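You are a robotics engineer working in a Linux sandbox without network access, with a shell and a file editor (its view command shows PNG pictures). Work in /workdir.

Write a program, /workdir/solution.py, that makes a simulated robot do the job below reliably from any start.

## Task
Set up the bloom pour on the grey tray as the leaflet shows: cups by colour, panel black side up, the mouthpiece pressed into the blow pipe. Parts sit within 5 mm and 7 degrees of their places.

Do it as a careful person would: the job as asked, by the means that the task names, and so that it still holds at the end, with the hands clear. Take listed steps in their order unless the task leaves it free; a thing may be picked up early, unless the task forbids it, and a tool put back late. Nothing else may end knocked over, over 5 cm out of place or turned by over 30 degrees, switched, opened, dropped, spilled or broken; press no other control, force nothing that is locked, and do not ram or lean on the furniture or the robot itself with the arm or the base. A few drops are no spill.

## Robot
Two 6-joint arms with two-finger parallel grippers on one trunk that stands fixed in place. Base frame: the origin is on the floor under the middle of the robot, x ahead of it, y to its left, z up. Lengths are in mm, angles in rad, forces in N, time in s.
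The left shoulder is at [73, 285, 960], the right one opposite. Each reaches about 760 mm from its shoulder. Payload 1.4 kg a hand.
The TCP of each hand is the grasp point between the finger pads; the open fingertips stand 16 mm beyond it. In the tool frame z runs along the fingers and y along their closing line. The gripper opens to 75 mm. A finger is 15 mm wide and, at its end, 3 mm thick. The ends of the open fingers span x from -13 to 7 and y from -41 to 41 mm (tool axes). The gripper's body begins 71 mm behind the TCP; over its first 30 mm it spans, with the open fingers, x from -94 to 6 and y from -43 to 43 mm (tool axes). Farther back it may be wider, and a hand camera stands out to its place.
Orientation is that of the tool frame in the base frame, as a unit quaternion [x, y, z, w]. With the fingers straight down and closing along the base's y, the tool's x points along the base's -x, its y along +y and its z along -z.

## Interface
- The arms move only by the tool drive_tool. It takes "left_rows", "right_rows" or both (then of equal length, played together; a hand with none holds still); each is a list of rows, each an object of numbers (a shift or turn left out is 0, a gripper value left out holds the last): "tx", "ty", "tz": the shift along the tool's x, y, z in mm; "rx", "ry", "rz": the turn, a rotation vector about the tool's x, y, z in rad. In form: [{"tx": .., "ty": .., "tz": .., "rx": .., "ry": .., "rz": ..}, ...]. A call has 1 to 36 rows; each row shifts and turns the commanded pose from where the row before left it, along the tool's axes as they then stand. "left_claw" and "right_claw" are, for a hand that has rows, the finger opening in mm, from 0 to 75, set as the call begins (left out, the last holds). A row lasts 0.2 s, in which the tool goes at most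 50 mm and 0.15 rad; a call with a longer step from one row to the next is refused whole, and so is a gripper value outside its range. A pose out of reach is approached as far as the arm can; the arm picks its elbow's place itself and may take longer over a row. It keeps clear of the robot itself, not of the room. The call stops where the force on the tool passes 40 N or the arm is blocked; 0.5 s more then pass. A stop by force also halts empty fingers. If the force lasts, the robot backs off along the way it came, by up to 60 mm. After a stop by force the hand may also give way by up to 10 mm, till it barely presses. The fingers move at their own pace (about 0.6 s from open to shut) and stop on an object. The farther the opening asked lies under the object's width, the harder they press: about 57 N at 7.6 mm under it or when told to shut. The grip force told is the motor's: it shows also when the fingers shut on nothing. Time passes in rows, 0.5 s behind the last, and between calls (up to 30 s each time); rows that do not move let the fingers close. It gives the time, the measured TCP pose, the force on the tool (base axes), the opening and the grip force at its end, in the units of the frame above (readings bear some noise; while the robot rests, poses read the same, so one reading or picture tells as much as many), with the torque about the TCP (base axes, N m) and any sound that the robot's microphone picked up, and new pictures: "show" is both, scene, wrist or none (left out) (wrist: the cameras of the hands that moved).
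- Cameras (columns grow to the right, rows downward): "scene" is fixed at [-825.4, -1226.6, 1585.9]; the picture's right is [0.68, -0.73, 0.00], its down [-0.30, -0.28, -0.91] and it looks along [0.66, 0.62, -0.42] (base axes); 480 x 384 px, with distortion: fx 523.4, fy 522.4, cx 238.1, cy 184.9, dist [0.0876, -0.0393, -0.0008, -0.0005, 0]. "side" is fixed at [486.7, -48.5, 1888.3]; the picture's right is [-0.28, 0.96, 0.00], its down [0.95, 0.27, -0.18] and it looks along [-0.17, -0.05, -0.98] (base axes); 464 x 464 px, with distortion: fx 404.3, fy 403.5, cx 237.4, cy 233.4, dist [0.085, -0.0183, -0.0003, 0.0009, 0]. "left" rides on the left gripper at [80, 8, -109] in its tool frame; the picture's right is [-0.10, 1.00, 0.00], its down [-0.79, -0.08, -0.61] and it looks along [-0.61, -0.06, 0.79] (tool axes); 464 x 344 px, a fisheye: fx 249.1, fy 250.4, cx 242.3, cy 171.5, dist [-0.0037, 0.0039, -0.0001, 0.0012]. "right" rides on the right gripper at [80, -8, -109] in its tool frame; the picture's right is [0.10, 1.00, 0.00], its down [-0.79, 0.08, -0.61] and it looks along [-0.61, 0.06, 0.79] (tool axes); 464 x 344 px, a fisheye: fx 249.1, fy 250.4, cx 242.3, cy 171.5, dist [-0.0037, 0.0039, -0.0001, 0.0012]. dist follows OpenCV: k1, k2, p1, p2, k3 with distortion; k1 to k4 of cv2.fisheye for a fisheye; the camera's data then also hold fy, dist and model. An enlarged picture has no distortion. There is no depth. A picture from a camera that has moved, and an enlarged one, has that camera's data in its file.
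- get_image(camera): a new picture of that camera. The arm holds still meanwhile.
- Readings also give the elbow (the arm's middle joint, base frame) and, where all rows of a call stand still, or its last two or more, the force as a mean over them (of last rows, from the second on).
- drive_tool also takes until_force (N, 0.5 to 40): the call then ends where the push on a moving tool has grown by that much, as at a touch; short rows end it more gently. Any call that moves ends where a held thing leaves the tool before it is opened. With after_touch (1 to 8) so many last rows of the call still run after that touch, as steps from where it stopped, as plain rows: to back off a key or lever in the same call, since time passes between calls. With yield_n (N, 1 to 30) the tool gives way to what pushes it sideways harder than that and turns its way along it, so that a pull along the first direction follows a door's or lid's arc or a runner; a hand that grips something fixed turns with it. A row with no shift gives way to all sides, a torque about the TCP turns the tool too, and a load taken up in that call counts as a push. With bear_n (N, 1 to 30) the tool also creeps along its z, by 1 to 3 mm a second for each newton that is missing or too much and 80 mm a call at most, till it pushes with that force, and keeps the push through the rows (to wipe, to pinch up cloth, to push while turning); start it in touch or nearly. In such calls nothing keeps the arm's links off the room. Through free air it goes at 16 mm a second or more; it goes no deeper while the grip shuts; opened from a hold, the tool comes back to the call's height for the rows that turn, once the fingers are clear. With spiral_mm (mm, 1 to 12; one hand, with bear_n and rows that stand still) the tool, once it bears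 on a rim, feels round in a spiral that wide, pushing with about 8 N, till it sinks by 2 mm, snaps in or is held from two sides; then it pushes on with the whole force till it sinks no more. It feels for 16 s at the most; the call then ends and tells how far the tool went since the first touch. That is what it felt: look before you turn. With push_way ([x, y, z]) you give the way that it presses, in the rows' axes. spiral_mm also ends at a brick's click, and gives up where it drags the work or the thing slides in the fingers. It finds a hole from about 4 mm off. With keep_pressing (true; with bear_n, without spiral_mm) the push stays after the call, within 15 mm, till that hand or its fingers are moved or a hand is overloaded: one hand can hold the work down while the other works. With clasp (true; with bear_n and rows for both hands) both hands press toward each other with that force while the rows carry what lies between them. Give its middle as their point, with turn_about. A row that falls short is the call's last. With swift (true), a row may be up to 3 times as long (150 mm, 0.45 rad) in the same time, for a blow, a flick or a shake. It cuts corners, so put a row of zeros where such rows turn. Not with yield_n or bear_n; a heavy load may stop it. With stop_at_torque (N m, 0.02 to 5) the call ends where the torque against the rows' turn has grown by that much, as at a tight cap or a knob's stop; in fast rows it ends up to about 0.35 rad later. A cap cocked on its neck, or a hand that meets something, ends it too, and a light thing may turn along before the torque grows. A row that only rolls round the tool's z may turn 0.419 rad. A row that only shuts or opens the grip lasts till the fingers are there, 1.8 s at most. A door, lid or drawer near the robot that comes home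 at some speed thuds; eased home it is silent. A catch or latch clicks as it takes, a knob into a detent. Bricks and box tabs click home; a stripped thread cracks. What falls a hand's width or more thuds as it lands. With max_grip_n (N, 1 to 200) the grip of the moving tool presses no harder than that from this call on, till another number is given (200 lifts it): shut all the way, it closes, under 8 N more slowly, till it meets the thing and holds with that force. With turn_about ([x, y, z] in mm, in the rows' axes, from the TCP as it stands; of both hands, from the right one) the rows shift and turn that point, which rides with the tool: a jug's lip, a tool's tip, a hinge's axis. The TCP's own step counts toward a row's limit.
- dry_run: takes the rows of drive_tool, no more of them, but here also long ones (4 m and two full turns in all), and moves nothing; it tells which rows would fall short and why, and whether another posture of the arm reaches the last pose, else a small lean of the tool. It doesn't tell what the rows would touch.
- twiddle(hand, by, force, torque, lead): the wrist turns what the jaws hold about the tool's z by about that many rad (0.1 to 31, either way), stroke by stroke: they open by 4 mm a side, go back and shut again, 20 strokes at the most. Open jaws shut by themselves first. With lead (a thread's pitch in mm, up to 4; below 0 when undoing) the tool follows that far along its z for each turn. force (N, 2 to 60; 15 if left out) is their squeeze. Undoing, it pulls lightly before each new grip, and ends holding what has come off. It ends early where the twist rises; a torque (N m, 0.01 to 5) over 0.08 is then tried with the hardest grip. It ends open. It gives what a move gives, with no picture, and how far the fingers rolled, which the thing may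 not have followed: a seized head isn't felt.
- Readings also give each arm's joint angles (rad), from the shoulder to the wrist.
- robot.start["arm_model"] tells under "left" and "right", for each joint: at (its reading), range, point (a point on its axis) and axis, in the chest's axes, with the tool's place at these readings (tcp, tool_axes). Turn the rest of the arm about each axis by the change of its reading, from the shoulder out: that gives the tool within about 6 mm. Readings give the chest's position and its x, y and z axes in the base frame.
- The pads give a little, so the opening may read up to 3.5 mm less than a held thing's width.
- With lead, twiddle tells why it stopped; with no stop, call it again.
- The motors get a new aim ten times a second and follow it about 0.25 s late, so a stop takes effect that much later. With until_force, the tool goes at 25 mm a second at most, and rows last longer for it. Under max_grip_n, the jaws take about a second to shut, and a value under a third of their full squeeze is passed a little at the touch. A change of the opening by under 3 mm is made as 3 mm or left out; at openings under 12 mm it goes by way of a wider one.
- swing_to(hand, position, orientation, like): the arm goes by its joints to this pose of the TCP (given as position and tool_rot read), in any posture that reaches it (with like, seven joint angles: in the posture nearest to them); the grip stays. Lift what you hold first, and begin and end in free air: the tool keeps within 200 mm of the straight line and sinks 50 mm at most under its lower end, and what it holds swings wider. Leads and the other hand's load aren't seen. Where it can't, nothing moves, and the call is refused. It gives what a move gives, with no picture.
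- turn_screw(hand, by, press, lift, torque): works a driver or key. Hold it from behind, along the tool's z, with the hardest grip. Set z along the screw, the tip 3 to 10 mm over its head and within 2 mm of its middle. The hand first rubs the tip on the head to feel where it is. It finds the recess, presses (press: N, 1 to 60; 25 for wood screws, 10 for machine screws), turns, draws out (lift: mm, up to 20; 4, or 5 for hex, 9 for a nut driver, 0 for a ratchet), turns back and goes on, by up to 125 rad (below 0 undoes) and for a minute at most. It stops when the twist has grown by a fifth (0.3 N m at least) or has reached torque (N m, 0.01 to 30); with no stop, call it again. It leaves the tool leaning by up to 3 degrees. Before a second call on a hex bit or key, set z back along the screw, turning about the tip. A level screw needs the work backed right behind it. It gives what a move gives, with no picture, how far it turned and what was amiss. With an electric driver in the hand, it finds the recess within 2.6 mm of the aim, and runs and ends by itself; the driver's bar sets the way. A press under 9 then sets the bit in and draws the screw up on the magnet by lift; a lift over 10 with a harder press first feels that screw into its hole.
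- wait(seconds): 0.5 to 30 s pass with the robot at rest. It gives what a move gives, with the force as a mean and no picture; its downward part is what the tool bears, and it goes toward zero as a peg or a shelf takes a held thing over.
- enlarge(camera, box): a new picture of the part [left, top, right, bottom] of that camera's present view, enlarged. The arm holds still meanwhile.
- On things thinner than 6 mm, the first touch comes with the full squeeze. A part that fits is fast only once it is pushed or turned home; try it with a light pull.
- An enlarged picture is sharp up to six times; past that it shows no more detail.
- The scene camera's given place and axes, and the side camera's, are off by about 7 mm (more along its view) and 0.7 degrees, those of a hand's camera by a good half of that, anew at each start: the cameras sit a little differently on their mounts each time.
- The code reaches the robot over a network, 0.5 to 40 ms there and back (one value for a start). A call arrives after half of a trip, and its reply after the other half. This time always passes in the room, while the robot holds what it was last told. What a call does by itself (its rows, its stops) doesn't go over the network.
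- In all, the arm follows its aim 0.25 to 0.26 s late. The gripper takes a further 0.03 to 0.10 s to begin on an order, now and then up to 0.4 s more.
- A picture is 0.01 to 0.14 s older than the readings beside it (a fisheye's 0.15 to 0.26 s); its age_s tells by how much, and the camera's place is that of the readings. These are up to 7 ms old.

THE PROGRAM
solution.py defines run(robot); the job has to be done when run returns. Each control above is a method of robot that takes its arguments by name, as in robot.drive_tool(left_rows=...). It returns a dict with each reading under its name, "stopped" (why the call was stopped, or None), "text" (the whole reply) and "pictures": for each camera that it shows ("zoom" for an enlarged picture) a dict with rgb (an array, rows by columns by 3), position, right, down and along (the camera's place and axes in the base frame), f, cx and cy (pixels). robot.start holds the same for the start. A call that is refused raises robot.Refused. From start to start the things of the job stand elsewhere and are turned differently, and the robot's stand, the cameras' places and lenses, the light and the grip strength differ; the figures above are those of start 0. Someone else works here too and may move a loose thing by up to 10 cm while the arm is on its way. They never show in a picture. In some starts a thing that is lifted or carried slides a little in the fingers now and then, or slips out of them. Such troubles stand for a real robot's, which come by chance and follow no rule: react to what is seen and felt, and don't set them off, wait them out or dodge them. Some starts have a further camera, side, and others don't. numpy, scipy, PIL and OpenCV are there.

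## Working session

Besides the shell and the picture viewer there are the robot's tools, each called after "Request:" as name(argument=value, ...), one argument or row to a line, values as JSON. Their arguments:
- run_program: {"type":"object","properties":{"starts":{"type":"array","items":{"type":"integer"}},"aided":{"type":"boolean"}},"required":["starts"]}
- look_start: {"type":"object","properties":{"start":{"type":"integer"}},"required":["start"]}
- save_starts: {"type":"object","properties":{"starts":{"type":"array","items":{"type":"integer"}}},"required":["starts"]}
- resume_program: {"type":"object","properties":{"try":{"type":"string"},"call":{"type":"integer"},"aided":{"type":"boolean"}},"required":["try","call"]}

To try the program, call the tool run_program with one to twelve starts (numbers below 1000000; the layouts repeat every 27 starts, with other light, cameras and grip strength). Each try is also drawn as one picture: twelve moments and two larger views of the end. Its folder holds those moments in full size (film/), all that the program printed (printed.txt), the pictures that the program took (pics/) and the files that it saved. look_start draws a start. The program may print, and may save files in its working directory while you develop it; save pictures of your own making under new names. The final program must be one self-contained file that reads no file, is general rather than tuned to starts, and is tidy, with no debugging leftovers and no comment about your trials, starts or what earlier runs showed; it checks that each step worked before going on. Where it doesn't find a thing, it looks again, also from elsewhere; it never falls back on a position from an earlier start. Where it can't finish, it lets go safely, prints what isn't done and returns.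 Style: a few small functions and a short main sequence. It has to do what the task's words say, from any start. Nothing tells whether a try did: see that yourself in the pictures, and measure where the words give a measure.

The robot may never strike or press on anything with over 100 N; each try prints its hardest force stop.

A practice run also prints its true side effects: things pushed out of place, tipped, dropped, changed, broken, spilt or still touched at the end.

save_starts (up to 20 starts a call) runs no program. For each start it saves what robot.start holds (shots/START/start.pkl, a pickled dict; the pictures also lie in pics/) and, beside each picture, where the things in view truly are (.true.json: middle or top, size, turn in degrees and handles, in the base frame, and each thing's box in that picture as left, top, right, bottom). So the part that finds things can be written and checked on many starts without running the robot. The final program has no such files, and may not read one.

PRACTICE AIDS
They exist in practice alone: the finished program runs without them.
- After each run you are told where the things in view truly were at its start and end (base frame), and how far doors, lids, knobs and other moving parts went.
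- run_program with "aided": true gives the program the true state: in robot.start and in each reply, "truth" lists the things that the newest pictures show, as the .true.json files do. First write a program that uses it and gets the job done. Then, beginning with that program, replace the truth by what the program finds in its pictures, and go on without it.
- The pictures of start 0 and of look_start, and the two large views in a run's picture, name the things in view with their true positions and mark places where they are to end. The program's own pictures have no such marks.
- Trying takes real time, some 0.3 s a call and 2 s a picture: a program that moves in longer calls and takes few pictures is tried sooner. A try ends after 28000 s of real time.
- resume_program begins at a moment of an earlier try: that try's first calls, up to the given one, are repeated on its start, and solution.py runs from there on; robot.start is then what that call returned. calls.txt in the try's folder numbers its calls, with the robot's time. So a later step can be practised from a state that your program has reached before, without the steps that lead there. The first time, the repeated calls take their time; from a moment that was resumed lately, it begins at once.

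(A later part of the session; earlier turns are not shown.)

```bash
cd /workdir && ls && wc -l src/*.py && cat src/a_geometry.py src/b_shapes.py
```

```text
an1.py
an2.py
an3.py
an4.py
an5.py
an6.py
an7.py
an8.py
an9.py
ba.pkl
ba.py
ba2.py
build.py
dt.py
dt2.py
dt3.py
dt4.py
ed.py
edge0.py
exp_base.py
fg.py
fg2.py
fg3.py
fr.pkl
fr.py
fr2.py
gd.py
gd2.py
gd3.py
gd4.py
gd5.py
gd6.py
guard.pkl
kin.py
ks.py
lay.py
lc.sh
lf.py
lg.sh
lib.py
lk.sh
mk.sh
mont.py
ob.py
ob2.py
ob3.py
off.py
pics
pl.py
pl2.py
pl3.py
pl4.py
pl5.py
pl6.py
poses.pkl
pp.py
pr.py
q1.py
q2.py
q3.py
rim.py
rs.py
runs
sh.py
sh2.py
shots
solution.py
sq.py
sq2.py
src
st.py
start0
t1.py
t2.py
t3.py
tr.py
v
vis0.py
why.py
x
  153 src/a_geometry.py
  265 src/b_shapes.py
  188 src/c_vision.py
  283 src/d_hand.py
  254 src/e_bench.py
  279 src/f_find.py
  110 src/g_plan.py
  177 src/h_work.py
   60 src/i_main.py
 1769 total
"""Sets up the bloom pour on the grey tray, in the order of the leaflet.

All places are in the tray's frame: origin on the board under the tray's middle, x towards
the row of rings, z up; lengths in mm. The hands' cameras find the tray and the parts by
fitting their outlines to the pictures, and every picture also corrects the arm's model.
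"""
import contextlib
import copy
import itertools
from dataclasses import dataclass

import cv2
import numpy as np
from scipy.optimize import linear_sum_assignment
from scipy.sparse.csgraph import dijkstra
from scipy.spatial import ConvexHull
from scipy.spatial.transform import Rotation


class Trouble(Exception):
    """A step did not work out."""


class NoWay(Trouble):
    """An arm cannot get there."""


class Lost(Exception):
    """A part is out of the robot's power."""


# ---------------------------------------------------------------- poses and the arm's joints

X, Y, Z = np.eye(3)
JOINT_LOW = np.array([-2.5, -1.536, 0.035, -1.536, -1.535, -2.059])
JOINT_HIGH = np.array([2.5, 2.059, 3.054, 1.536, 1.535, 2.059])
SHOULDER, UPPER_ARM, FOREARM, WRIST, HAND = 20.0, 264.0, (-60.0, 0.0, 245.0), 74.0, (44.0, 0.0, 166.3)
UNSTRETCHED = np.zeros(2)


def shift(offset):
    offset = np.asarray(offset, float)
    pose = np.broadcast_to(np.eye(4), offset.shape[:-1] + (4, 4)).copy()
    pose[..., :3, 3] = offset
    return pose


def turn(axis, angle):
    """A turn about the x, y or z axis (0, 1, 2)."""
    pose = shift(np.zeros(np.shape(angle) + (3,)))
    i, j = (axis + 1) % 3, (axis + 2) % 3
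    pose[..., i, i] = pose[..., j, j] = np.cos(angle)
    pose[..., j, i], pose[..., i, j] = np.sin(angle), -np.sin(angle)
    return pose


def moved_by(step):
    """The pose of a shift followed by a rotation vector."""
    step = np.asarray(step, float)
    pose = shift(step[..., :3])
    turns = Rotation.from_rotvec(step[..., 3:].reshape(-1, 3)).as_matrix()
    pose[..., :3, :3] = turns.reshape(step.shape[:-1] + (3, 3))
    return pose


def step_between(a, b):
    """The shift and rotation vector that lead from pose a to pose b, in a's axes."""
    pose = inverse(a) @ b
    turns = Rotation.from_matrix(pose[..., :3, :3].reshape(-1, 3, 3)).as_rotvec()
    return np.concatenate([pose[..., :3, 3], turns.reshape(pose.shape[:-2] + (3,))], -1)


def way_length(a, b):
    """The length (mm) of the way between two poses, or of the arc that their turn gives the hand."""
    step = step_between(a, b)
    return max(np.linalg.norm(step[:3]), 280 * np.linalg.norm(step[3:]))


def inverse(pose):
    return np.linalg.inv(pose)


def carry(pose, points):
    return np.asarray(points, float) @ np.swapaxes(pose[..., :3, :3], -1, -2) + pose[..., None, :3, 3]


def between(a, b, shares):
    """Poses along the straight way from a to b."""
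    return a @ moved_by(np.multiply.outer(shares, step_between(a, b)))


def raised(pose, height):
    return shift(height * Z) @ pose


def unit(v):
    return v / (np.linalg.norm(v, axis=-1, keepdims=True) + 1e-12)


def heading(pose):
    return np.arctan2(pose[1, 0], pose[0, 0])


def lean(pose):
    return np.arccos(np.clip(pose[2, 2], -1, 1))


def upright(pose):
    return shift(pose[:3, 3]) @ turn(2, heading(pose))


def pointing(yaw, pitch):
    """Fingers down, then pitched away from the hand's camera, then yawed."""
    return turn(2, yaw) @ turn(1, np.pi - np.asarray(pitch))


def link_frames(q, stretch=UNSTRETCHED):
    """Forearm, wrist link and tool in the arm's own frame; `stretch` lengthens the two long links."""
    upper = turn(2, q[..., 0]) @ shift(SHOULDER * X) @ turn(1, q[..., 1])
    fore = upper @ shift((UPPER_ARM + stretch[..., :1]) * Z) @ turn(1, q[..., 2])
    wrist = fore @ shift(FOREARM + stretch[..., 1:] * Z) @ turn(1, q[..., 3])
    tool = wrist @ shift(WRIST * Z) @ turn(0, q[..., 4]) @ turn(2, q[..., 5]) @ shift(HAND)
    return fore, wrist, tool


def forward(q, stretch=UNSTRETCHED):
    return link_frames(q, stretch)[-1]


def backward(tool, stretch=UNSTRETCHED):
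    """The joint angles for a tool pose in the arm's own frame; out of reach, the arm is straight."""
    centre = (tool @ shift(-np.array(HAND)))[..., :3, 3]
    swing = np.arctan2(centre[..., 1], centre[..., 0])
    flat = turn(2, -swing) @ tool
    pitch = np.arctan2(flat[..., 0, 2], flat[..., 2, 2]) % (2 * np.pi)
    side = -np.arcsin(np.clip(flat[..., 1, 2], -1, 1))
    out = np.hypot(centre[..., 0], centre[..., 1]) - SHOULDER - WRIST * np.sin(pitch)
    up = centre[..., 2] - WRIST * np.cos(pitch)
    upper, length = UPPER_ARM + stretch[0], FOREARM[2] + stretch[1]
    fore = np.hypot(FOREARM[0], length)
    bend = np.arccos(np.clip((out ** 2 + up ** 2 - upper ** 2 - fore ** 2) / (2 * upper * fore), -1, 1))
    shoulder = np.arctan2(out, up) - np.arctan2(fore * np.sin(bend), upper + fore * np.cos(bend))
    elbow = bend + np.arctan2(-FOREARM[0], length)
    rest = turn(0, -side) @ turn(1, -pitch) @ flat
    roll = np.arctan2(rest[..., 1, 0], rest[..., 0, 0])
    return np.stack([swing, shoulder, elbow, pitch - shoulder - elbow, side, roll], -1)


def joint_room(q):
    """How far (rad) the joints are from their limits and from a straight elbow."""
    return np.minimum(np.minimum(q - JOINT_LOW, JOINT_HIGH - q).min(-1), (q[..., 2] - 0.42) / 2)


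# ---------------------------------------------------------------- shapes of the tray, the parts and the hand

POINT, ALONG, OUTWARD, TONE = (slice(k, k + 3) for k in (0, 3, 6, 9))

# A tone weighs the step in red, green and blue from the outside of an edge to its inside.
LIGHT, DARK, ANY = np.full(3, 1 / 3), np.full(3, -1 / 3), np.zeros(3)
TEAL, GREY, BLACK = (-1.0, 0.2, 0.2), (-0.6, 0.0, 0.8), (-0.8, -0.2, 0.3)
PAINTS = {"yellow": (0.4, 0.4, -0.8), "pink": (0.65, -0.95, 0.0), "purple": (0.0, -0.95, 0.65),
          "white": LIGHT, "black": DARK}


def edge_rows(points, along, outward, tone):
    return np.concatenate([np.broadcast_to(part, np.shape(points)) for part in (points, along, outward, tone)], -1)


def placed(edges, pose):
    turned = [edges[:, part] @ np.swapaxes(pose[..., :3, :3], -1, -2) for part in (ALONG, OUTWARD)]
    return edge_rows(carry(pose, edges[:, POINT]), *turned, edges[:, TONE])


def spokes(count):
    angles = np.arange(count) * 2 * np.pi / count
    return np.stack([np.cos(angles), np.sin(angles), 0 * angles], 1)


def box(low, high):
    return np.array(list(itertools.product(*zip(low, high))), float)


def lathe(*profile):
    """The corners of a turned body; the profile lists (radius, height)."""
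    count = 24 if max(radius for radius, _ in profile) < 16 else 48
    return np.vstack([radius * spokes(count) + height * Z for radius, height in profile])


class Solid:
    """A convex body, given by its corners and the planes of its faces."""

    def __init__(self, corners, planes=None):
        self.corners = corners
        self.planes = np.unique(ConvexHull(corners).equations.round(4), axis=0) if planes is None else planes
        self.low, self.high = corners.min(0), corners.max(0)
        self.ball = np.r_[self.low + self.high, np.linalg.norm(self.high - self.low)] / 2

    def at(self, pose):
        return Solid(carry(pose, self.corners), self.planes @ inverse(pose))

    def distance(self, points):
        return (points @ self.planes[:, :3].T + self.planes[:, 3]).max(-1)


class Shape:
    """Convex solids, and the edges that a camera sees of them, each with its expected tone."""

    def __init__(self):
        self.solids, self.parts = [], []

    def outline(self, eye):
        return np.vstack([np.zeros((0, 12))] + [part(eye) for part in self.parts])

    def at(self, pose):
        return [solid.at(pose) for solid in self.solids]

    def add(self, shape, pose=np.eye(4)):
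        self.solids.extend(shape.at(pose))
        self.parts.append(lambda eye: placed(shape.outline(inverse(pose)[:3] @ np.r_[eye, 1]), pose))
        return self

    def body(self, corners, tone=None):
        """A solid, and with a tone also its silhouette."""
        self.solids.append(Solid(corners))
        if tone is None:
            return self
        hull, edges, faces = ConvexHull(corners), [], []
        for (one, k), other in np.ndenumerate(hull.neighbors):
            normals = hull.equations[[one, other], :3]
            if one < other and normals[0] @ normals[1] < 0.99999:
                start, end = corners[np.delete(hull.simplices[one], k)]
                count = int(np.linalg.norm(end - start) / 3) + 1
                points = start + (np.arange(count)[:, None] + 0.5) / count * (end - start)
                edges.append(edge_rows(points, unit(end - start), unit(normals.sum(0)), tone))
                faces += [hull.equations[[one, other]]] * count
        edges, faces = np.vstack(edges), np.array(faces)
        self.parts.append(lambda eye: edges[(faces @ np.r_[eye, 1]).prod(1) < 0])
        return self

    def line(self, start, end, outward, tone, step=2.5):
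        start, end = np.array(start, float), np.array(end, float)
        count = int(np.linalg.norm(end - start) / step) + 2
        edges = edge_rows(start + np.linspace(0.08, 0.92, count)[:, None] * (end - start), unit(end - start), outward, tone)
        self.parts.append(lambda eye: edges)
        return self

    def circle(self, radius, z, tone, hole=False, keep=None):
        """`keep(eye, points, spokes)` picks the arcs that show from the eye."""
        out = spokes(int(np.clip(2.2 * radius, 24, 64)))
        points = radius * out + z * Z
        edges = edge_rows(points, np.cross(Z, out), -out if hole else out, tone)
        self.parts.append(lambda eye: edges if keep is None else edges[keep(eye, points, out)])
        return self

    def band(self, radius, z, tone):
        """The upper edge of a coloured band round a wall."""
        out = spokes(48)
        edges = edge_rows(radius * out + z * Z, np.cross(Z, out), Z, tone)
        self.parts.append(lambda eye: edges[(unit(eye - edges[:, POINT]) * out).sum(1) > 0.25])
        return self

    def face(self, shape, z):
        """Edges on a level face, which tell nothing when it is seen edge-on."""
        self.parts.append(lambda eye: shape.outline(eye)[:None if unit(eye - z * Z)[2] > 0.15 else 0])
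        return self


def near_side(eye, points, out):
    return ((eye - points) * out).sum(1) > 0


def far_side(eye, points, out):
    return ~near_side(eye, points, out)


def seen_through(radius, z):
    def keep(eye, points, _):
        crossing = points + (eye - points) * ((z - points[:, 2:]) / (eye[2] - points[:, 2:]))
        return np.linalg.norm(crossing[:, :2], axis=1) < radius
    return keep


def ring(outer, bore, top, tone):
    shape = Shape().circle(outer, top, tone, keep=far_side).circle(outer, FLOOR, tone, keep=near_side)
    shape.circle(bore, top, tone, True, seen_through(bore, FLOOR))
    return shape.circle(bore, FLOOR, tone, True, seen_through(bore, top))


FLOOR, RIM = 5.0, 12.0
RINGS = {paint: (112.0, 63.0 * k, FLOOR) for k, paint in enumerate(PAINTS, -2)}
BOTTLE_RING, SOCKET, PANEL_PLACE = (35.0, 128.0, FLOOR), (35.0, -132.0, FLOOR), (-50.0, 0.0, FLOOR + 60)
DISCS = [(6.0, 0.0, FLOOR), (-82.0, -54.0, FLOOR), (-82.0, 54.0, FLOOR)]


def tray_shape():
    """The marks on the tray, and as a second shape its raised parts, which the hand keeps off."""
    marks, raised_parts = Shape(), Shape()
    holders = [(at, 27.8, 22.1, 20.0, PAINTS[paint]) for paint, at in RINGS.items()]
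    for (x, y, _), outer, bore, top, tone in holders + [(BOTTLE_RING, 20.8, 15.0, 21.5, TEAL)]:
        marks.add(ring(outer, bore, top, tone), shift((x, y, 0)))
        raised_parts.add(Shape().body(lathe((outer, 0), (outer, top))), shift((x, y, 0)))
    socket = Shape().body(lathe((15, 0), (15, 39.7))).circle(15, 39.7, LIGHT, keep=far_side)
    socket.circle(7.6, 37.5, LIGHT, True)
    for shape in (marks, raised_parts):
        shape.add(socket, shift(SOCKET))
    for at in DISCS:
        marks.add(Shape().circle(30.4, 9.4, LIGHT), shift(at))
        raised_parts.add(Shape().body(lathe((35, 0), (31, 9.4))), shift(at))
    for out in (1, -1):
        x, y = 150.4 * out, 165.4 * out
        marks.line((x, -y, RIM), (x, y, RIM), out * X, GREY, 12).line((-x, y, RIM), (x, y, RIM), out * Y, GREY, 12)
        raised_parts.body(box((x, -y, 0), (x - 8 * out, y, RIM))).body(box((-x, y, 0), (x, y - 8 * out, RIM)))
    return marks, raised_parts


def cup_shape(paint=None, slot=False):
    """A lidded cup; its slot runs along y."""
    shape = Shape().body(lathe((19.0, 0.4), (24.5, 46)), ANY).body(lathe((25.3, 46), (25.3, 50)))
    shape.circle(25.3, 50, LIGHT if paint is None else ANY, keep=far_side)
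    top = Shape().circle(25.3, 50, LIGHT, keep=near_side) if paint is None else Shape()
    if paint not in (None, "white"):
        top.circle(18.9, 50, PAINTS[paint])
        shape.band(23.3, 36, PAINTS[paint])
    return shape.face(top.add(slot_shape()) if slot else top, 50)


def slot_shape():
    shape = Shape()
    for sign in (-1, 1):
        shape.line((2.9 * sign, -12, 50), (2.9 * sign, 12, 50), sign * X, ANY, 1.2)
        shape.line((-2.9, 12 * sign, 50), (2.9, 12 * sign, 50), sign * Y, ANY)
    return shape


def bottle_shape():
    shape = Shape().body(lathe((14, 0), (14, 52), (8, 59.5)), ANY)
    return shape.body(lathe((8, 59.5), (8, 72), (3, 84)), ANY)


def pot_shape():
    shape = Shape().body(lathe((47.2, 0.5), (47.2, 2)), LIGHT).body(lathe((42.3, 2), (42.3, 7), (39.6, 11)))
    shape.body(lathe((39.6, 11), (34.2, 45.6)), DARK).body(lathe((34.2, 45.6), (32.3, 53.5)), LIGHT)
    return shape.body(lathe((29.5, 53.5), (27.8, 60.3))).circle(28, 60, LIGHT, keep=far_side)


def panel_shape():
    return Shape().body(np.vstack([spokes(120) * (75, 110, 1) + z * Z for z in (1, 5)]), BLACK)


def stick_shape():
    """A flat stick, wide along x."""
    end = 9 * spokes(16)[:9, [0, 2, 1]]
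    rim = np.vstack([9 * Z - end, 121 * Z + end])
    return Shape().body(np.vstack([rim - Y, rim + Y]), ANY)


def stick_holder_shape():
    shape = Shape().body(box((-19, -13, 0), (19, 13, 30)), ANY)
    for out in (1, -1):
        x, y = 19 * out, 13 * out
        shape.line((x, -y, 30), (x, y, 30), out * X, ANY).line((-x, y, 30), (x, y, 30), out * Y, ANY)
    return shape


def pipe_shape():
    shape = Shape().body(lathe((5.5, 0), (10.2, 130)), ANY).body(lathe((11.5, 130), (11.5, 146)), ANY)
    return shape.circle(11.5, 146, LIGHT).circle(6.4, 143.5, LIGHT, True)


def mouthpiece_shape():
    return Shape().body(lathe((5.8, 0), (5.8, 86)), ANY).circle(5.8, 86, LIGHT).circle(4.2, 86, LIGHT, True)


FINGER_HEIGHTS, FINGER_THICKNESS = (-60, -50, -11, 16), (24, 23.7, 7.4, 2.6)
CAMERA_BALLS = [(x, 0, -118, 12) for x in (0, 20, 40, 60)] + [(88, y, -118, 17) for y in (-8, 8)]


def finger_back(z):
    return -7 - 0.673 * (16 - z)


def gripper_shape(gap):
    """The gripper as its own camera sees it, in the tool's frame."""
    shape = Shape().body(box((-94, -45, -101), (8, 45, -55)))
    for sign in (-1, 1):
        def point(x, depth, z):
            return x, sign * (gap / 2 + 0.3 + depth), z
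        for part in (slice(0, 3), slice(2, 4)):
            levels = zip(FINGER_HEIGHTS[part], FINGER_THICKNESS[part])
            shape.body(np.array([point(x, depth, z) for z, thick in levels for x in (7, finger_back(z)) for depth in (0, thick)]))
        shape.line(point(7, 2.6, 16), point(7, 7.4, -11), sign * Y, DARK).line(point(7, 7.4, -11), point(7, 23.7, -50), sign * Y, DARK)
        shape.line(point(-7, 0, 16), point(finger_back(-40), 0, -40), -X, DARK)
        shape.line(point(7, 0, 16), point(7, 2, 16), Z, DARK, 1.0)
    return shape


def gripper_balls(gap):
    """Balls (x, y, z, radius) that fill the gripper, its camera and its motor, in the tool's frame."""
    balls = []
    for z in (14.7, 10, 5, 0, -5, -11, -18, -26, -35, -44, -52):
        radius = np.interp(z, FINGER_HEIGHTS, FINGER_THICKNESS) / 2
        count = int((7 - finger_back(z)) / max(6, 1.6 * radius)) + 1
        balls += [(x, sign * (gap / 2 + radius), z, radius)
                  for x in np.linspace(7 - radius, finger_back(z) + radius, count) for sign in (-1, 1)]
    balls += [(x, y, z, 13) for x in (-83, -63, -44, -24, -4) for y in (-32, -11, 11, 32) for z in (-70, -88)]
    balls += [(-44, 0, z, 30) for z in (-110, -130, -150, -170)]
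    return np.array(balls + CAMERA_BALLS)


def arm_balls(root, angles, gap):
    """Centres and radii of balls that fill the forearm, the wrist link and the gripper."""
    forearm = np.array([(-60, 0, z, 34) for z in range(45, 246, 40)])
    wrist = np.array([(0, 0, 37, 30), (0, 0, 74, 32), (-48, 0, 74, 36), (-66, 0, 74, 36)])
    groups = [forearm, wrist, gripper_balls(gap)]
    centres = [carry(root @ link, group[:, :3]) for link, group in zip(link_frames(angles), groups)]
    return np.concatenate(centres, -2), np.vstack(groups)[:, 3]
```

```bash
cd /workdir && cat src/d_hand.py
```

```text
# ---------------------------------------------------------------- one arm with its gripper and camera

TRAY_GUESS = (390.0, 70.0, 729.0)
PLATFORM = Solid(box((-300, -430, 797), (162, 430, 859)))
BACKLASH = np.array([3.0, 1.0, 1.0, 1.5, 2.5, 2.7]) / 1000
TRIM_SHARES = np.array([1.5, 1.0, 1.0, 10.0, 10.0, 3.0]) / 1000
STIFFNESS, FIRMEST_PUSH = np.array([80, 80, 80, 10, 10, 10]) * 1000, 30
STRIDES = np.cumsum([3, 4, 6] + [8] * 30)
ROW_KEYS = ("tx", "ty", "tz", "rx", "ry", "rz")

# What the arm's model may be off by: joint zeros, the shoulder's place and tilt, the gripper's seat,
# the lengths of the long links, and a small part of the joint angles that changes with every move.
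ZEROS, PLACE, TILT, FLANGE, STRETCH, PLAY = (slice(*span) for span in itertools.pairwise((0, 6, 9, 11, 17, 19, 25)))
MODEL_DOUBT = np.r_[0.08, 0.03, 0.03, 0.045, 0.035, 0.035, 120, 160, 20, 0.008, 0.008,
                    2, 2, 3, 0.006, 0.006, 0.006, 3, 3, np.full(6, 0.002)]


def usual_leads(angles):
    """How far (rad) an aim has to lie below or above each joint to move it against friction, which grows with its load."""
    reach, level = np.hypot(*forward(angles)[:2, 3]) / 100, abs(np.sin(angles[1:4].sum()))
    return np.array([[-7, -5.7 * reach, -19, -11 - 8 * level, -13, -10], [7, 4.0 * reach, 13, 10 + 8 * level, 12, 10]]) / 1000


class Hand:
    """Moves the tool to true poses in the tray's frame, and learns the arm's errors from pictures."""

    def __init__(self, robot, side):
        self.robot, self.side = robot, side
        self.sign = 1 if side == "left" else -1
        self.shoulder = np.add(robot.start["chest position"], (60, 300 * self.sign, 0))
        self.errors, self.covariance = np.zeros(len(MODEL_DOUBT)), np.diag(MODEL_DOUBT ** 2)
        self.reply = robot.start
        self.aim = self.angles = self.motor_angles()
        self.leads = usual_leads(self.angles)
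        picture = robot.start["pictures"][side]
        camera = shift(picture["position"] - self.shoulder)
        camera[:3, :3] = Rotation.from_matrix(np.c_[picture["right"], picture["down"], picture["along"]]).as_matrix()
        self.mount = inverse(forward(self.angles)) @ camera
        self.lens = View(picture, camera, gripper_shape(75).at(inverse(self.mount)))
        self.held, self.hold = None, None

    def motor_angles(self):
        angles = np.delete(self.reply[f"{self.side}_joint angles"], 2) - (0, 0, 0, 0, np.pi / 2, 0)
        return angles * (-self.sign, 1, 1, 1, -self.sign, -self.sign)

    @property
    def gap(self):
        return self.reply[f"{self.side}_finger_gap"]

    @property
    def squeeze(self):
        return self.reply[f"{self.side}_grasp_force"]

    def grips(self, width):
        return abs(self.gap + 2 - width) < 6 and self.squeeze > 0.4

    def root(self, errors):
        tilt = errors[..., TILT]
        return shift(self.shoulder - TRAY_GUESS + errors[..., PLACE]) @ turn(0, tilt[..., 0]) @ turn(1, tilt[..., 1])

    def pose_for(self, errors):
        flange = forward(self.angles + errors[..., ZEROS] + errors[..., PLAY], errors[..., STRETCH])
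        return self.root(errors) @ flange @ moved_by(errors[..., FLANGE])

    @property
    def pose(self):
        return self.pose_for(self.errors)

    @property
    def camera(self):
        return self.pose @ self.mount

    def angles_for(self, poses):
        errors = self.errors
        flange = inverse(self.root(errors)) @ poses @ inverse(moved_by(errors[FLANGE]))
        return backward(flange, errors[STRETCH]) - errors[ZEROS] - errors[PLAY]

    def own(self, position, yaw, pitch):
        """A tool pose given from the shoulder, with y and yaw (degrees) counted away from the other arm."""
        mirrored = np.multiply(position, (1, self.sign, 1))
        return self.root(self.errors) @ shift(mirrored) @ pointing(*np.radians([yaw * self.sign, pitch]))

    @property
    def rest(self):
        return self.own((220, 0, 60), 0, 25)

    def balls(self, angles, gap):
        """Centres and radii of balls that fill the lower arm and the gripper."""
        return arm_balls(self.root(self.errors), angles + self.errors[ZEROS], gap)

    def guard_room(self, angles, gap):
        """The room (mm) before the robot's own guard would keep the arm off its platform or its shoulder."""
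        centres, radii = arm_balls(np.eye(4), angles, gap)
        margins = np.where((radii > 11) & (radii < 14), 15, 9)
        margins[-len(CAMERA_BALLS):] = 2
        platform = PLATFORM.distance(centres + self.shoulder) - margins
        shoulder = np.linalg.norm(centres - np.clip(centres, -100 * Z, 20 * Z), axis=2) - np.interp(centres[..., 2], (-65, -25), (45, 68))
        return (np.minimum(platform, shoulder) - radii).min(1)

    # -- moving

    def play(self, aims, **options):
        """Sends joint aims as rows, split where a row would be too long; returns why the robot stopped early, if it did."""
        for _ in range(3):
            steps = step_between(forward(np.array([self.aim, *aims[:-1]])), forward(np.array(aims)))
            counts = np.ceil(np.linalg.norm(steps.reshape(-1, 2, 3), axis=2) / (48, 0.14)).max(1).clip(1).astype(int)
            aims = np.vstack([np.linspace(a, b, n + 1)[1:] for a, b, n in zip([self.aim, *aims], aims, counts)])
        for first in range(0, len(aims), 36):
            part = np.vstack([self.aim, aims[first:first + 36]])
            rows = [dict(zip(ROW_KEYS, step.tolist())) for step in step_between(forward(part[:-1]), forward(part[1:]))]
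            self.reply = self.robot.drive_tool(**{f"{self.side}_rows": rows}, **options)
            self.follow_readings(part)
            if stopped := self.reply["stopped"] or ("out of reach" in self.reply["text"] and "out of reach"):
                self.aim = self.motor_angles()
                self.slacken()
                return stopped
        return None

    def slacken(self):
        """Makes the present pose the commanded one, whatever the robot has made of the command."""
        position, orientation, like = (self.reply[f"{self.side}_{name}"] for name in ("position", "tool_rot", "joint angles"))
        with contextlib.suppress(self.robot.Refused):
            angles = self.motor_angles()
            self.reply = self.robot.swing_to(hand=self.side, position=position, orientation=orientation, like=like)
            self.follow_readings(angles[None])

    def follow_readings(self, aims):
        """Takes in the new joint readings; a link trails its motor by the backlash."""
        motors, before = self.motor_angles(), self.angles
        trailing = before
        for aim in aims:
            trailing = np.clip(trailing, aim - self.leads[1], aim - self.leads[0])
        way = np.sign(aims[-1] - trailing) * (np.abs(aims - aims[-1]).max(0) > 3 * self.leads[1])
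        self.angles = np.clip(np.where(way, motors - way * BACKLASH, before), motors - BACKLASH, motors + BACKLASH)
        self.aim = aims[-1]
        kept = np.exp(-np.abs(self.angles - before).sum() / 0.3)
        scale = np.ones(len(self.errors))
        scale[PLAY] = kept
        self.errors, self.covariance = self.errors * scale, self.covariance * np.outer(scale, scale)
        self.covariance += np.diag((1 - scale ** 2) * MODEL_DOUBT ** 2)

    def move(self, *waypoints, pace=30.0, rests=3):
        """Goes along straight lines, `pace` mm a row, each joint's aim leading it by what its friction takes."""
        poses = []
        for a, b in itertools.pairwise([self.pose, *waypoints]):
            count = int(way_length(a, b) / pace) + 1
            poses.extend(between(a, b, np.arange(1, count + 1) / count))
        path = self.angles_for(np.array(poses))
        if joint_room(path).min() < min(-0.02, joint_room(self.angles) - 0.02):
            raise NoWay(f"the {self.side} arm cannot reach")
        lead, aims = self.aim - self.angles, []
        for before, angles in itertools.pairwise([self.angles, *path]):
            self.leads = usual_leads(angles)
            lead = np.clip(lead + 8 * (angles - before), *self.leads)
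            aims.append(np.clip(angles + lead, JOINT_LOW, JOINT_HIGH))
        stopped = self.play(aims + aims[-1:] * rests)
        self.leads *= 0.75
        self.learn_leads(path[-1], np.abs(self.aim - self.angles) > self.leads[1])
        return stopped

    def learn_leads(self, wanted, pushed):
        """What a pushed joint falls short or overshoots corrects its lead, up to twice the usual one."""
        side = (self.aim > self.angles).astype(int), np.arange(6)
        self.leads[side] = np.where(pushed, self.aim - wanted + 0.6 * (wanted - self.angles), self.leads[side])
        most = 2 * usual_leads(self.angles)
        self.leads = np.clip(self.leads, most * [[1], [0]], most * [[0], [1]])

    def nudge(self, angles, rows=1):
        """One short step of the joints that are off, spread over so many rows."""
        off = angles - self.angles
        pushed = np.abs(off) > 0.0012
        aim = np.where(pushed, angles + np.where(off > 0, self.leads[1], self.leads[0]), self.aim).clip(JOINT_LOW, JOINT_HIGH)
        before, stopped = self.angles, self.play([*np.linspace(self.aim, aim, rows + 1)[1:], aim])
        stuck = pushed & (np.abs(self.angles - before) < 0.0005)
        self.leads += 0.002 * stuck * [-1 * (off < 0), off > 0]
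        self.learn_leads(angles, pushed & (np.abs(off) > 0.004) | pushed & ~stuck)
        return stopped

    def trimmed(self, miss, point):
        """Joint angles that shift a point of the tool's frame a little, mostly by the wrist, whose steps are finest."""
        nudged = carry(forward(self.angles + self.errors[ZEROS] + 1e-5 * np.eye(7, 6)), [point])[:, 0]
        slopes = (nudged[:6] - nudged[6]).T / 1e-5
        gain = slopes.T * TRIM_SHARES[:, None] ** 2
        return self.angles + gain @ np.linalg.solve(slopes @ gain + np.diag([0.05, 0.05, 2]), miss)

    def close_in(self, goal, tolerance, point):
        angles = self.angles_for(goal)
        for _ in range(7):
            if self.nudge(angles):
                return False
            miss = (carry(goal, [point]) - carry(self.pose, [point]))[0]
            if np.linalg.norm(miss[:2]) < tolerance and abs(miss[2]) < tolerance + 1:
                return True
            fine = np.linalg.norm(miss[:2]) < 3 and abs(miss[2]) < tolerance + 1
            angles = self.trimmed(miss, point) if fine else self.angles_for(goal)
        return np.linalg.norm(miss) < tolerance + 2

    def creep(self, goal, tolerance=3.0, point=np.zeros(3), on_the_way=3.0):
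        """Goes straight in short steps, each held to the line by the readings; tells whether it got there.

        The tolerances (mm) are for a point of the tool's frame. What blocks the way feels only a few newtons.
        """
        start, length = self.pose, way_length(self.pose, goal)
        for gone in STRIDES[STRIDES < length - 1.5]:
            if not self.close_in(between(start, goal, gone / length), on_the_way, point):
                return False
        return self.close_in(goal, tolerance, point)

    def press_home(self):
        """Pushes down harder and harder; tells whether something snapped home or has had the firmest push.

        Each joint is given just its share of the force, since any push to the side would slide the tray.
        """
        start, trim, force, snapped_at = self.pose, 0, 0, np.inf
        while force < min(FIRMEST_PUSH, snapped_at + 4) and np.linalg.norm((self.pose - start)[:2, 3]) < 6:
            force += 2
            wanted = self.angles_for(raised(start, (self.pose - start)[2, 3]))
            trim += 0.6 * (wanted - self.angles)
            levers = (forward(wanted + 1e-5 * np.eye(6)) - forward(wanted))[:, 2, 3] / 1e-5
            aim = wanted + trim - force * levers / STIFFNESS
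            stopped = self.play([(self.aim + aim) / 2, aim, aim])
            if "snap" in self.reply["text"]:
                snapped_at = force
            if stopped:
                break
        self.play([*np.linspace(self.aim, self.angles_for(raised(self.pose, 0.25 * force)), 6)[1:]])
        return snapped_at < np.inf or force == FIRMEST_PUSH

    def grip(self, opening, force=200):
        """Sets the fingers, with the arm's joints slack."""
        self.leads = 0.75 * usual_leads(self.angles)
        self.slacken()
        self.play([self.aim] * 3, max_grip_n=force, **{f"{self.side}_claw": float(opening)})

    # -- seeing

    def picture(self, around=None):
        """The camera's view; with points given, an enlargement of the part that shows them."""
        gripper = gripper_shape(self.gap).at(inverse(self.mount))
        if around is None:
            return View(self.robot.get_image(camera=self.side)["pictures"][self.side], self.camera, gripper)
        self.lens.pose = self.camera
        pixels = self.lens.pixels(np.asarray(around))
        half = np.clip(np.ptp(pixels, axis=0).max() / 2 + 8, 39, 170)
        middle = np.clip((pixels.min(0) + pixels.max(0)) / 2, half, self.lens.size - half - 1)
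        box = [int(round(edge)) for edge in (*(middle - half), *(middle + half))]
        return View(self.robot.enlarge(camera=self.side, box=box)["pictures"]["zoom"], self.camera, gripper)

    def find_fingers(self):
        """Measures where the camera sits on the gripper."""
        for around in (None, box((-15, -30, -10), (7, 30, 16))):
            view = self.picture(None if around is None else carry(self.pose, around))
            view.pose, view.screens = np.eye(4), ()
            fingers = Shape().add(gripper_shape(self.gap), inverse(self.mount))
            fit = Fit([view], fingers, np.eye(4), doubt(3, 0.3), (), (4, 4, 3, 2, 1.5, 1, 0.7, 0.5) if around is None else FINE[2:])
            self.mount = self.mount @ inverse(fit.pose)

    def sensitivity(self):
        """How the tray would seem to move for each error of the model."""
        nudged = self.pose_for(self.errors + 1e-5 * np.eye(len(self.errors)))
        return step_between(np.eye(4), self.pose @ inverse(nudged)).T / 1e-5

    def learn(self, weight, pull, noise):
        """A Kalman update from what a fit tells about the tray's seeming pose."""
        slopes = self.sensitivity()
        gain = self.covariance @ slopes.T @ np.linalg.inv(np.eye(6) + weight @ (slopes @ self.covariance @ slopes.T + noise))
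        self.errors = self.errors + gain @ pull
        self.covariance = self.covariance - gain @ weight @ slopes @ self.covariance
        self.covariance = (self.covariance + self.covariance.T) / 2

    def calibrate(self, views, landmarks, others, noise):
        """Corrects the model by landmarks in views just taken; `noise` is the doubt about their places."""
        slopes = self.sensitivity()
        for view in views:
            view.pose = self.camera
        fit = best_fit(views, landmarks, np.eye(4), slopes @ self.covariance @ slopes.T + noise, others)
        if fit.good:
            self.learn(fit.weight, fit.pull, noise + np.outer(fit.step, fit.step) * 0.01)
        return fit


FIT_NOISE = doubt(0.15, 0.04)
```

```bash
cd /workdir && cat src/e_bench.py
```

```text
# ---------------------------------------------------------------- the parts and the ways to grasp them

ALL_ROUND = np.radians(np.arange(0, 360, 15))


def grasps_from_above(heights, least, most, yaws=ALL_ROUND):
    """Grasps as (tool in the thing's frame, cost); the fingers close on a level line."""
    return [(shift(height * Z) @ pointing(yaw, np.radians(pitch)), abs(pitch) / 10 + rank / 2)
            for rank, height in enumerate(heights) for pitch in range(least, most + 1, 10) for yaw in yaws]


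def grasps_at_rim():
    """The panel by its faces, near either end, with the rim well short of the palm."""
    grasps, rim = [], spokes(120) * (75, 110, 1)
    for end, angle, skew, roll in itertools.product((90, 270), range(-30, 51, 10), range(-40, 31, 10), (-90, 90)):
        point = (62, 96, 0) * turn(2, np.radians(end + angle))[:3, 0]
        inward = np.arctan2(-point[1], -point[0]) + np.radians(skew)
        tool = shift(point + 3 * Z) @ pointing(inward, np.pi / 2) @ turn(2, np.radians(roll))
        x, _, z = carry(inverse(tool), rim).T
        if z[(x < 7) & (x > finger_back(z))].min() > -28 and z[(x < 8) & (x > -94)].min() > -42:
            grasps.append((tool, (abs(angle) + abs(skew)) / 20))
    return grasps


def straight_postures(tools, place):
    """Postures as (tools where the fingers shut or open, tools where they come and go, cost)."""
    return [(tools, tools, 0)]


def wedged_postures(tools, place):
    """The fingers come in at the narrow top of a tapering thing."""
    return [(tools, raised(tools, 15), 0)]


def tipped_postures(tools, place):
    """The hand comes in steeply, and its lower finger tips the panel over the far edge of what it lies on."""
    ahead = turn(2, np.arctan2(tools[:, 1, 2], tools[:, 0, 2]))
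    hinge, rim = ahead @ shift((42 if place is None else 80) * X), shift(tools[:, :3, 3]) @ ahead @ shift(-20 * X)
    return [(hinge @ turn(1, np.radians(tip)) @ inverse(hinge) @ tools,
             rim @ shift(-10 * Z) @ turn(1, np.radians(tip + steeper)) @ shift(37.5 * Z) @ inverse(rim) @ tools, tip / 4)
            for tip, steeper in ((8, 4), (12, 10), (15, 4), (15, 11), (18, 4), (18, 10), (21, 4), (21, 11))]


def slanted_postures(tools, place):
    """A slot leaves a stick a little play, which can be spent on reach."""
    slants = [] if place is None else itertools.product((-0.04, 0.04), (-0.06, 0.06))
    poses = [shift(25 * Z) @ turn(0, tilt) @ turn(2, twist) @ shift(-25 * Z) @ tools for tilt, twist in slants]
    return [(tools, tools, 0)] + [(pose, pose, 3) for pose in poses]


@dataclass(eq=False)
class Kind:
    """`lift` frees it from its holder, `back` frees the fingers from it, `spins` counts its equal turns."""
    name: str
    count: int
    shape: Shape
    grasps: list
    width: float
    opening: float
    release: float
    force: float
    lift: float
    back: float
    spins: int
    holder: Shape = None
    postures: object = straight_postures

    def __post_init__(self):
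        self.tools, self.costs = (np.array(column) for column in zip(*self.grasps))
        self.corners = np.vstack([solid.corners for solid in self.shape.solids])
        self.skin = np.vstack([self.shape.outline(eye)[::6, POINT] for eye in 900 * (np.eye(3) + 0.1)])
        self.wobble = 2.5 if self.holder and self.postures is not tipped_postures else 0.3


def round_holder(radius, top):
    return Shape().body(lathe((radius, 0), (radius, top)), ANY)


CUP = Kind("cup", 5, cup_shape(), grasps_from_above([44, 52], -20, 50), 50, 68, 62, 20, 35, 45, 2)
BOTTLE = Kind("bottle", 1, bottle_shape(), grasps_from_above([42], -20, 50), 28, 56, 46, 15, 35, 60, 8)
POT = Kind("pot", 3, pot_shape(), grasps_from_above([53], -10, 40), 65.5, 75, 75, 1.9, 35, 35, 8, None, wedged_postures)
PANEL = Kind("panel", 1, panel_shape(), grasps_at_rim(), 6, 75, 75, 200, 35, 45, 2,
             Shape().body(box((-50, -45, -55), (50, 45, 0))), tipped_postures)
STICK = Kind("stick", 5, stick_shape(), grasps_from_above([100, 88, 110, 119], 0, 70, (0, np.pi)), 2, 22, 16, 200, 45, 70, 2,
             stick_holder_shape(), slanted_postures)
PIPE = Kind("pipe", 1, pipe_shape(), grasps_from_above([137], 0, 60), 23, 44, 38, 15, 52, 45, 8, round_holder(15, 36))
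MOUTHPIECE = Kind("mouthpiece", 1, mouthpiece_shape(), grasps_from_above([62], 0, 60), 11.6, 32, 26, 200, 47, 55, 8,
                  round_holder(13.7, 31))
KINDS = (POT, CUP, BOTTLE, PANEL, PIPE, STICK, MOUTHPIECE)


class Thing:
    def __init__(self, kind, pose):
        self.kind, self.shape, self.paint, self.place = kind, kind.shape, None, None
        self.steady, self.shunned = True, np.zeros((2, len(kind.tools)))
        self.put(pose)

    def put(self, pose):
        self.pose, self.solids = pose, self.shape.at(pose)

    def __str__(self):
        return f"{self.paint} {self.kind.name}" if self.paint else self.kind.name


@dataclass(eq=False)
class Place:
    """Where a thing is to rest, on the tray or in a `base`; it goes `depth` deep into what holds it."""
    offset: np.ndarray
    depth: float = 0.0
    tolerance: float = 1.5
    base: Thing = None
    paint: str = None
    snaps: bool = False

    @property
    def pose(self):
        return self.offset if self.base is None else self.base.pose @ self.offset


# ---------------------------------------------------------------- the bench, and free ways over it

BOARD = np.array([175.0, 415.0, 0.0])
AMPLE, TIGHT = 16.0, 3.0


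def ground_height(points):
    return np.where((np.abs(points[:, :2]) < (150, 165)).all(1), FLOOR, 0)


def surroundings():
    """The board, the side wall, the post, the leaflet with the shelf behind it, and the cloths."""
    boxes = [((-200, -900, -60), (600, 900, 0)), ((-600, 440, -60), (600, 600, 900)), ((50, -500, 0), (100, -451, 900)),
             ((210, 215, 0), (500, 440, 95)), ((265, -500, 0), (500, -200, 95))]
    leaflet = [(x, y, z) for x, z in ((212, 0), (212, 10), (420, 370), (600, 370), (600, 0)) for y in (-215, 215)]
    return [Solid(box(*corners)) for corners in boxes] + [Solid(np.array(leaflet, float))]


class Bench:
    """What is known of the things and obstacles, and the two hands that work among them."""

    def __init__(self, hands):
        self.hands, self.things = hands, []
        self.marks, raised_parts = tray_shape()
        self.fixtures, self.room = list(raised_parts.solids), surroundings()
        self.holders, self.stick_holders = [], []
        self.unexplored = [Solid(box(-BOARD, BOARD + 140 * Z))]
        self.random = np.random.default_rng(0)

    def add(self, thing):
        self.things.append(thing)
        if thing.kind.holder:
            self.holders += thing.kind.holder.at(thing.pose)
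        if thing.kind is STICK:
            self.stick_holders.append(thing.pose)

    def follow_loads(self):
        for hand in self.hands:
            if hand.held:
                hand.held.put(hand.pose @ hand.hold)

    def all(self, kind):
        return [thing for thing in self.things if thing.kind is kind]

    def other(self, hand):
        return next(each for each in self.hands if each is not hand)

    def solids(self, *without):
        things = [thing for thing in self.things if thing not in without]
        return [solid for thing in things for solid in thing.solids] + self.holders

    def robot_parts(self, hand):
        """The other arm and the platform that carries both."""
        other = self.other(hand)
        centres, radii = other.balls(other.angles, other.gap)
        other_arm = Solid((centres[:, None] + (radii[:, None, None] + 15) * np.vstack([np.eye(3), -np.eye(3)])).reshape(-1, 3))
        return [other_arm, PLATFORM.at(hand.root(hand.errors) @ shift(-hand.shoulder))]

    def obstacles(self, hand, *without):
        return self.solids(*without) + self.fixtures + self.room + self.unexplored + self.robot_parts(hand)

    def slack(self, hand, poses, gap, obstacles, load=None):
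        """The room (mm) that each tool pose leaves to obstacles and to the limits of the joints."""
        angles = hand.angles_for(poses)
        slack = np.minimum(AMPLE, 70 * joint_room(angles))
        reachable = slack > -TIGHT
        if not reachable.any():
            return slack
        centres, radii = hand.balls(angles[reachable], gap)
        radii = radii + np.clip(radii - 8, 0, 3)
        if load is not None:
            centres, radii = np.hstack([centres, carry(poses[reachable], load)]), np.r_[radii, np.zeros(len(load))]
        free = np.full(centres.shape[:2], AMPLE)
        low, high = centres - (radii + AMPLE)[:, None], centres + (radii + AMPLE)[:, None]
        lowest, highest = low.min(1), high.max(1)
        for solid in obstacles:
            rows = np.flatnonzero(((lowest < solid.high) & (highest > solid.low)).all(1))
            if len(rows):
                row, ball = np.nonzero(((low[rows] < solid.high) & (high[rows] > solid.low)).all(2))
                near = rows[row], ball
                free[near] = np.minimum(free[near], solid.distance(centres[near]) - radii[ball])
        slack[reachable] = np.minimum.reduce([slack[reachable], hand.guard_room(angles[reachable], gap), free.min(1)])
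        return slack

    def stations(self, hand, ends):
        """Poses that a way between two ends may pass through, none tilted otherwise than the ends."""
        poses = [raised(end, height) for end in ends for height in (30, 70, 120)]
        root, swings = hand.root(hand.errors), hand.angles_for(ends)[:, 0]
        for k in range(80):
            end, swing = ends[k % 2], self.random.uniform(swings.min() - 0.2, swings.max() + 0.2)
            far = turn(2, swing - swings[k % 2] + self.random.normal(0, 0.7)) @ end
            far[:3, 3] = (root @ turn(2, swing) @ shift((self.random.uniform(220, 560), 0, self.random.uniform(-110, 60))))[:3, 3]
            near = turn(2, self.random.normal(0, 0.25)) @ end
            near[:3, 3] = 0.9 * end[:3, 3] + 0.1 * root[:3, 3] + self.random.normal((0, 0, 20), 30)
            poses += [far, near]
        return np.array(poses)

    def route(self, hand, start, goal, gap, thing=None, hold=None):
        """The shortest way found through stations, with a thing in the hand or none; legs are checked as needed."""
        load = None if thing is None else carry(hold, thing.kind.skin)
        obstacles, ends = self.obstacles(hand, thing), np.array([start, goal])
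        at_ends = self.slack(hand, ends, gap, obstacles, load)

        def free(poses):
            away = np.linalg.norm(poses[:, None, :3, 3] - ends[:, :3, 3], axis=2)
            wanted = np.minimum((at_ends + 0.1 * away).min(1), AMPLE - 2) - 1
            return self.slack(hand, poses, gap, obstacles, load) >= wanted

        def passable(a, b):
            poses = between(nodes[a], nodes[b], np.linspace(0, 1, int(lengths[a, b] / 14) + 2))
            return np.abs(np.diff(hand.angles_for(poses), axis=0)).max() < 0.4 and free(poses).all()

        stations = self.stations(hand, ends)
        nodes = np.vstack([ends, stations[free(stations)][:50]])
        steps = step_between(nodes[:, None], nodes[None])
        lengths = np.linalg.norm(steps[..., :3], axis=2) + 150 * np.linalg.norm(steps[..., 3:], axis=2) + 20
        checked = set()
        while (before := dijkstra(lengths, indices=0, return_predecessors=True)[1])[1] >= 0:
            way = [1]
            while way[0]:
                way.insert(0, before[way[0]])
            blocked = next((leg for leg in itertools.pairwise(way) if leg not in checked and not (checked.add(leg) or passable(*leg))), None)
            if blocked is None:
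                return nodes[way[1:]]
            lengths[blocked] = lengths[blocked[::-1]] = np.inf
        raise NoWay(f"the {hand.side} arm finds no free way")

    def travel(self, hand, goal, **options):
        stopped = hand.move(*self.route(hand, hand.pose, goal, hand.gap, hand.held, hand.hold), **options)
        if stopped:
            raise (NoWay if stopped == "out of reach" else Trouble)(f"the {hand.side} arm was stopped: {stopped}")

    def park(self, hand):
        if np.linalg.norm(hand.pose[:3, 3] - hand.rest[:3, 3]) > 25:
            self.travel(hand, hand.rest, rests=0)
```

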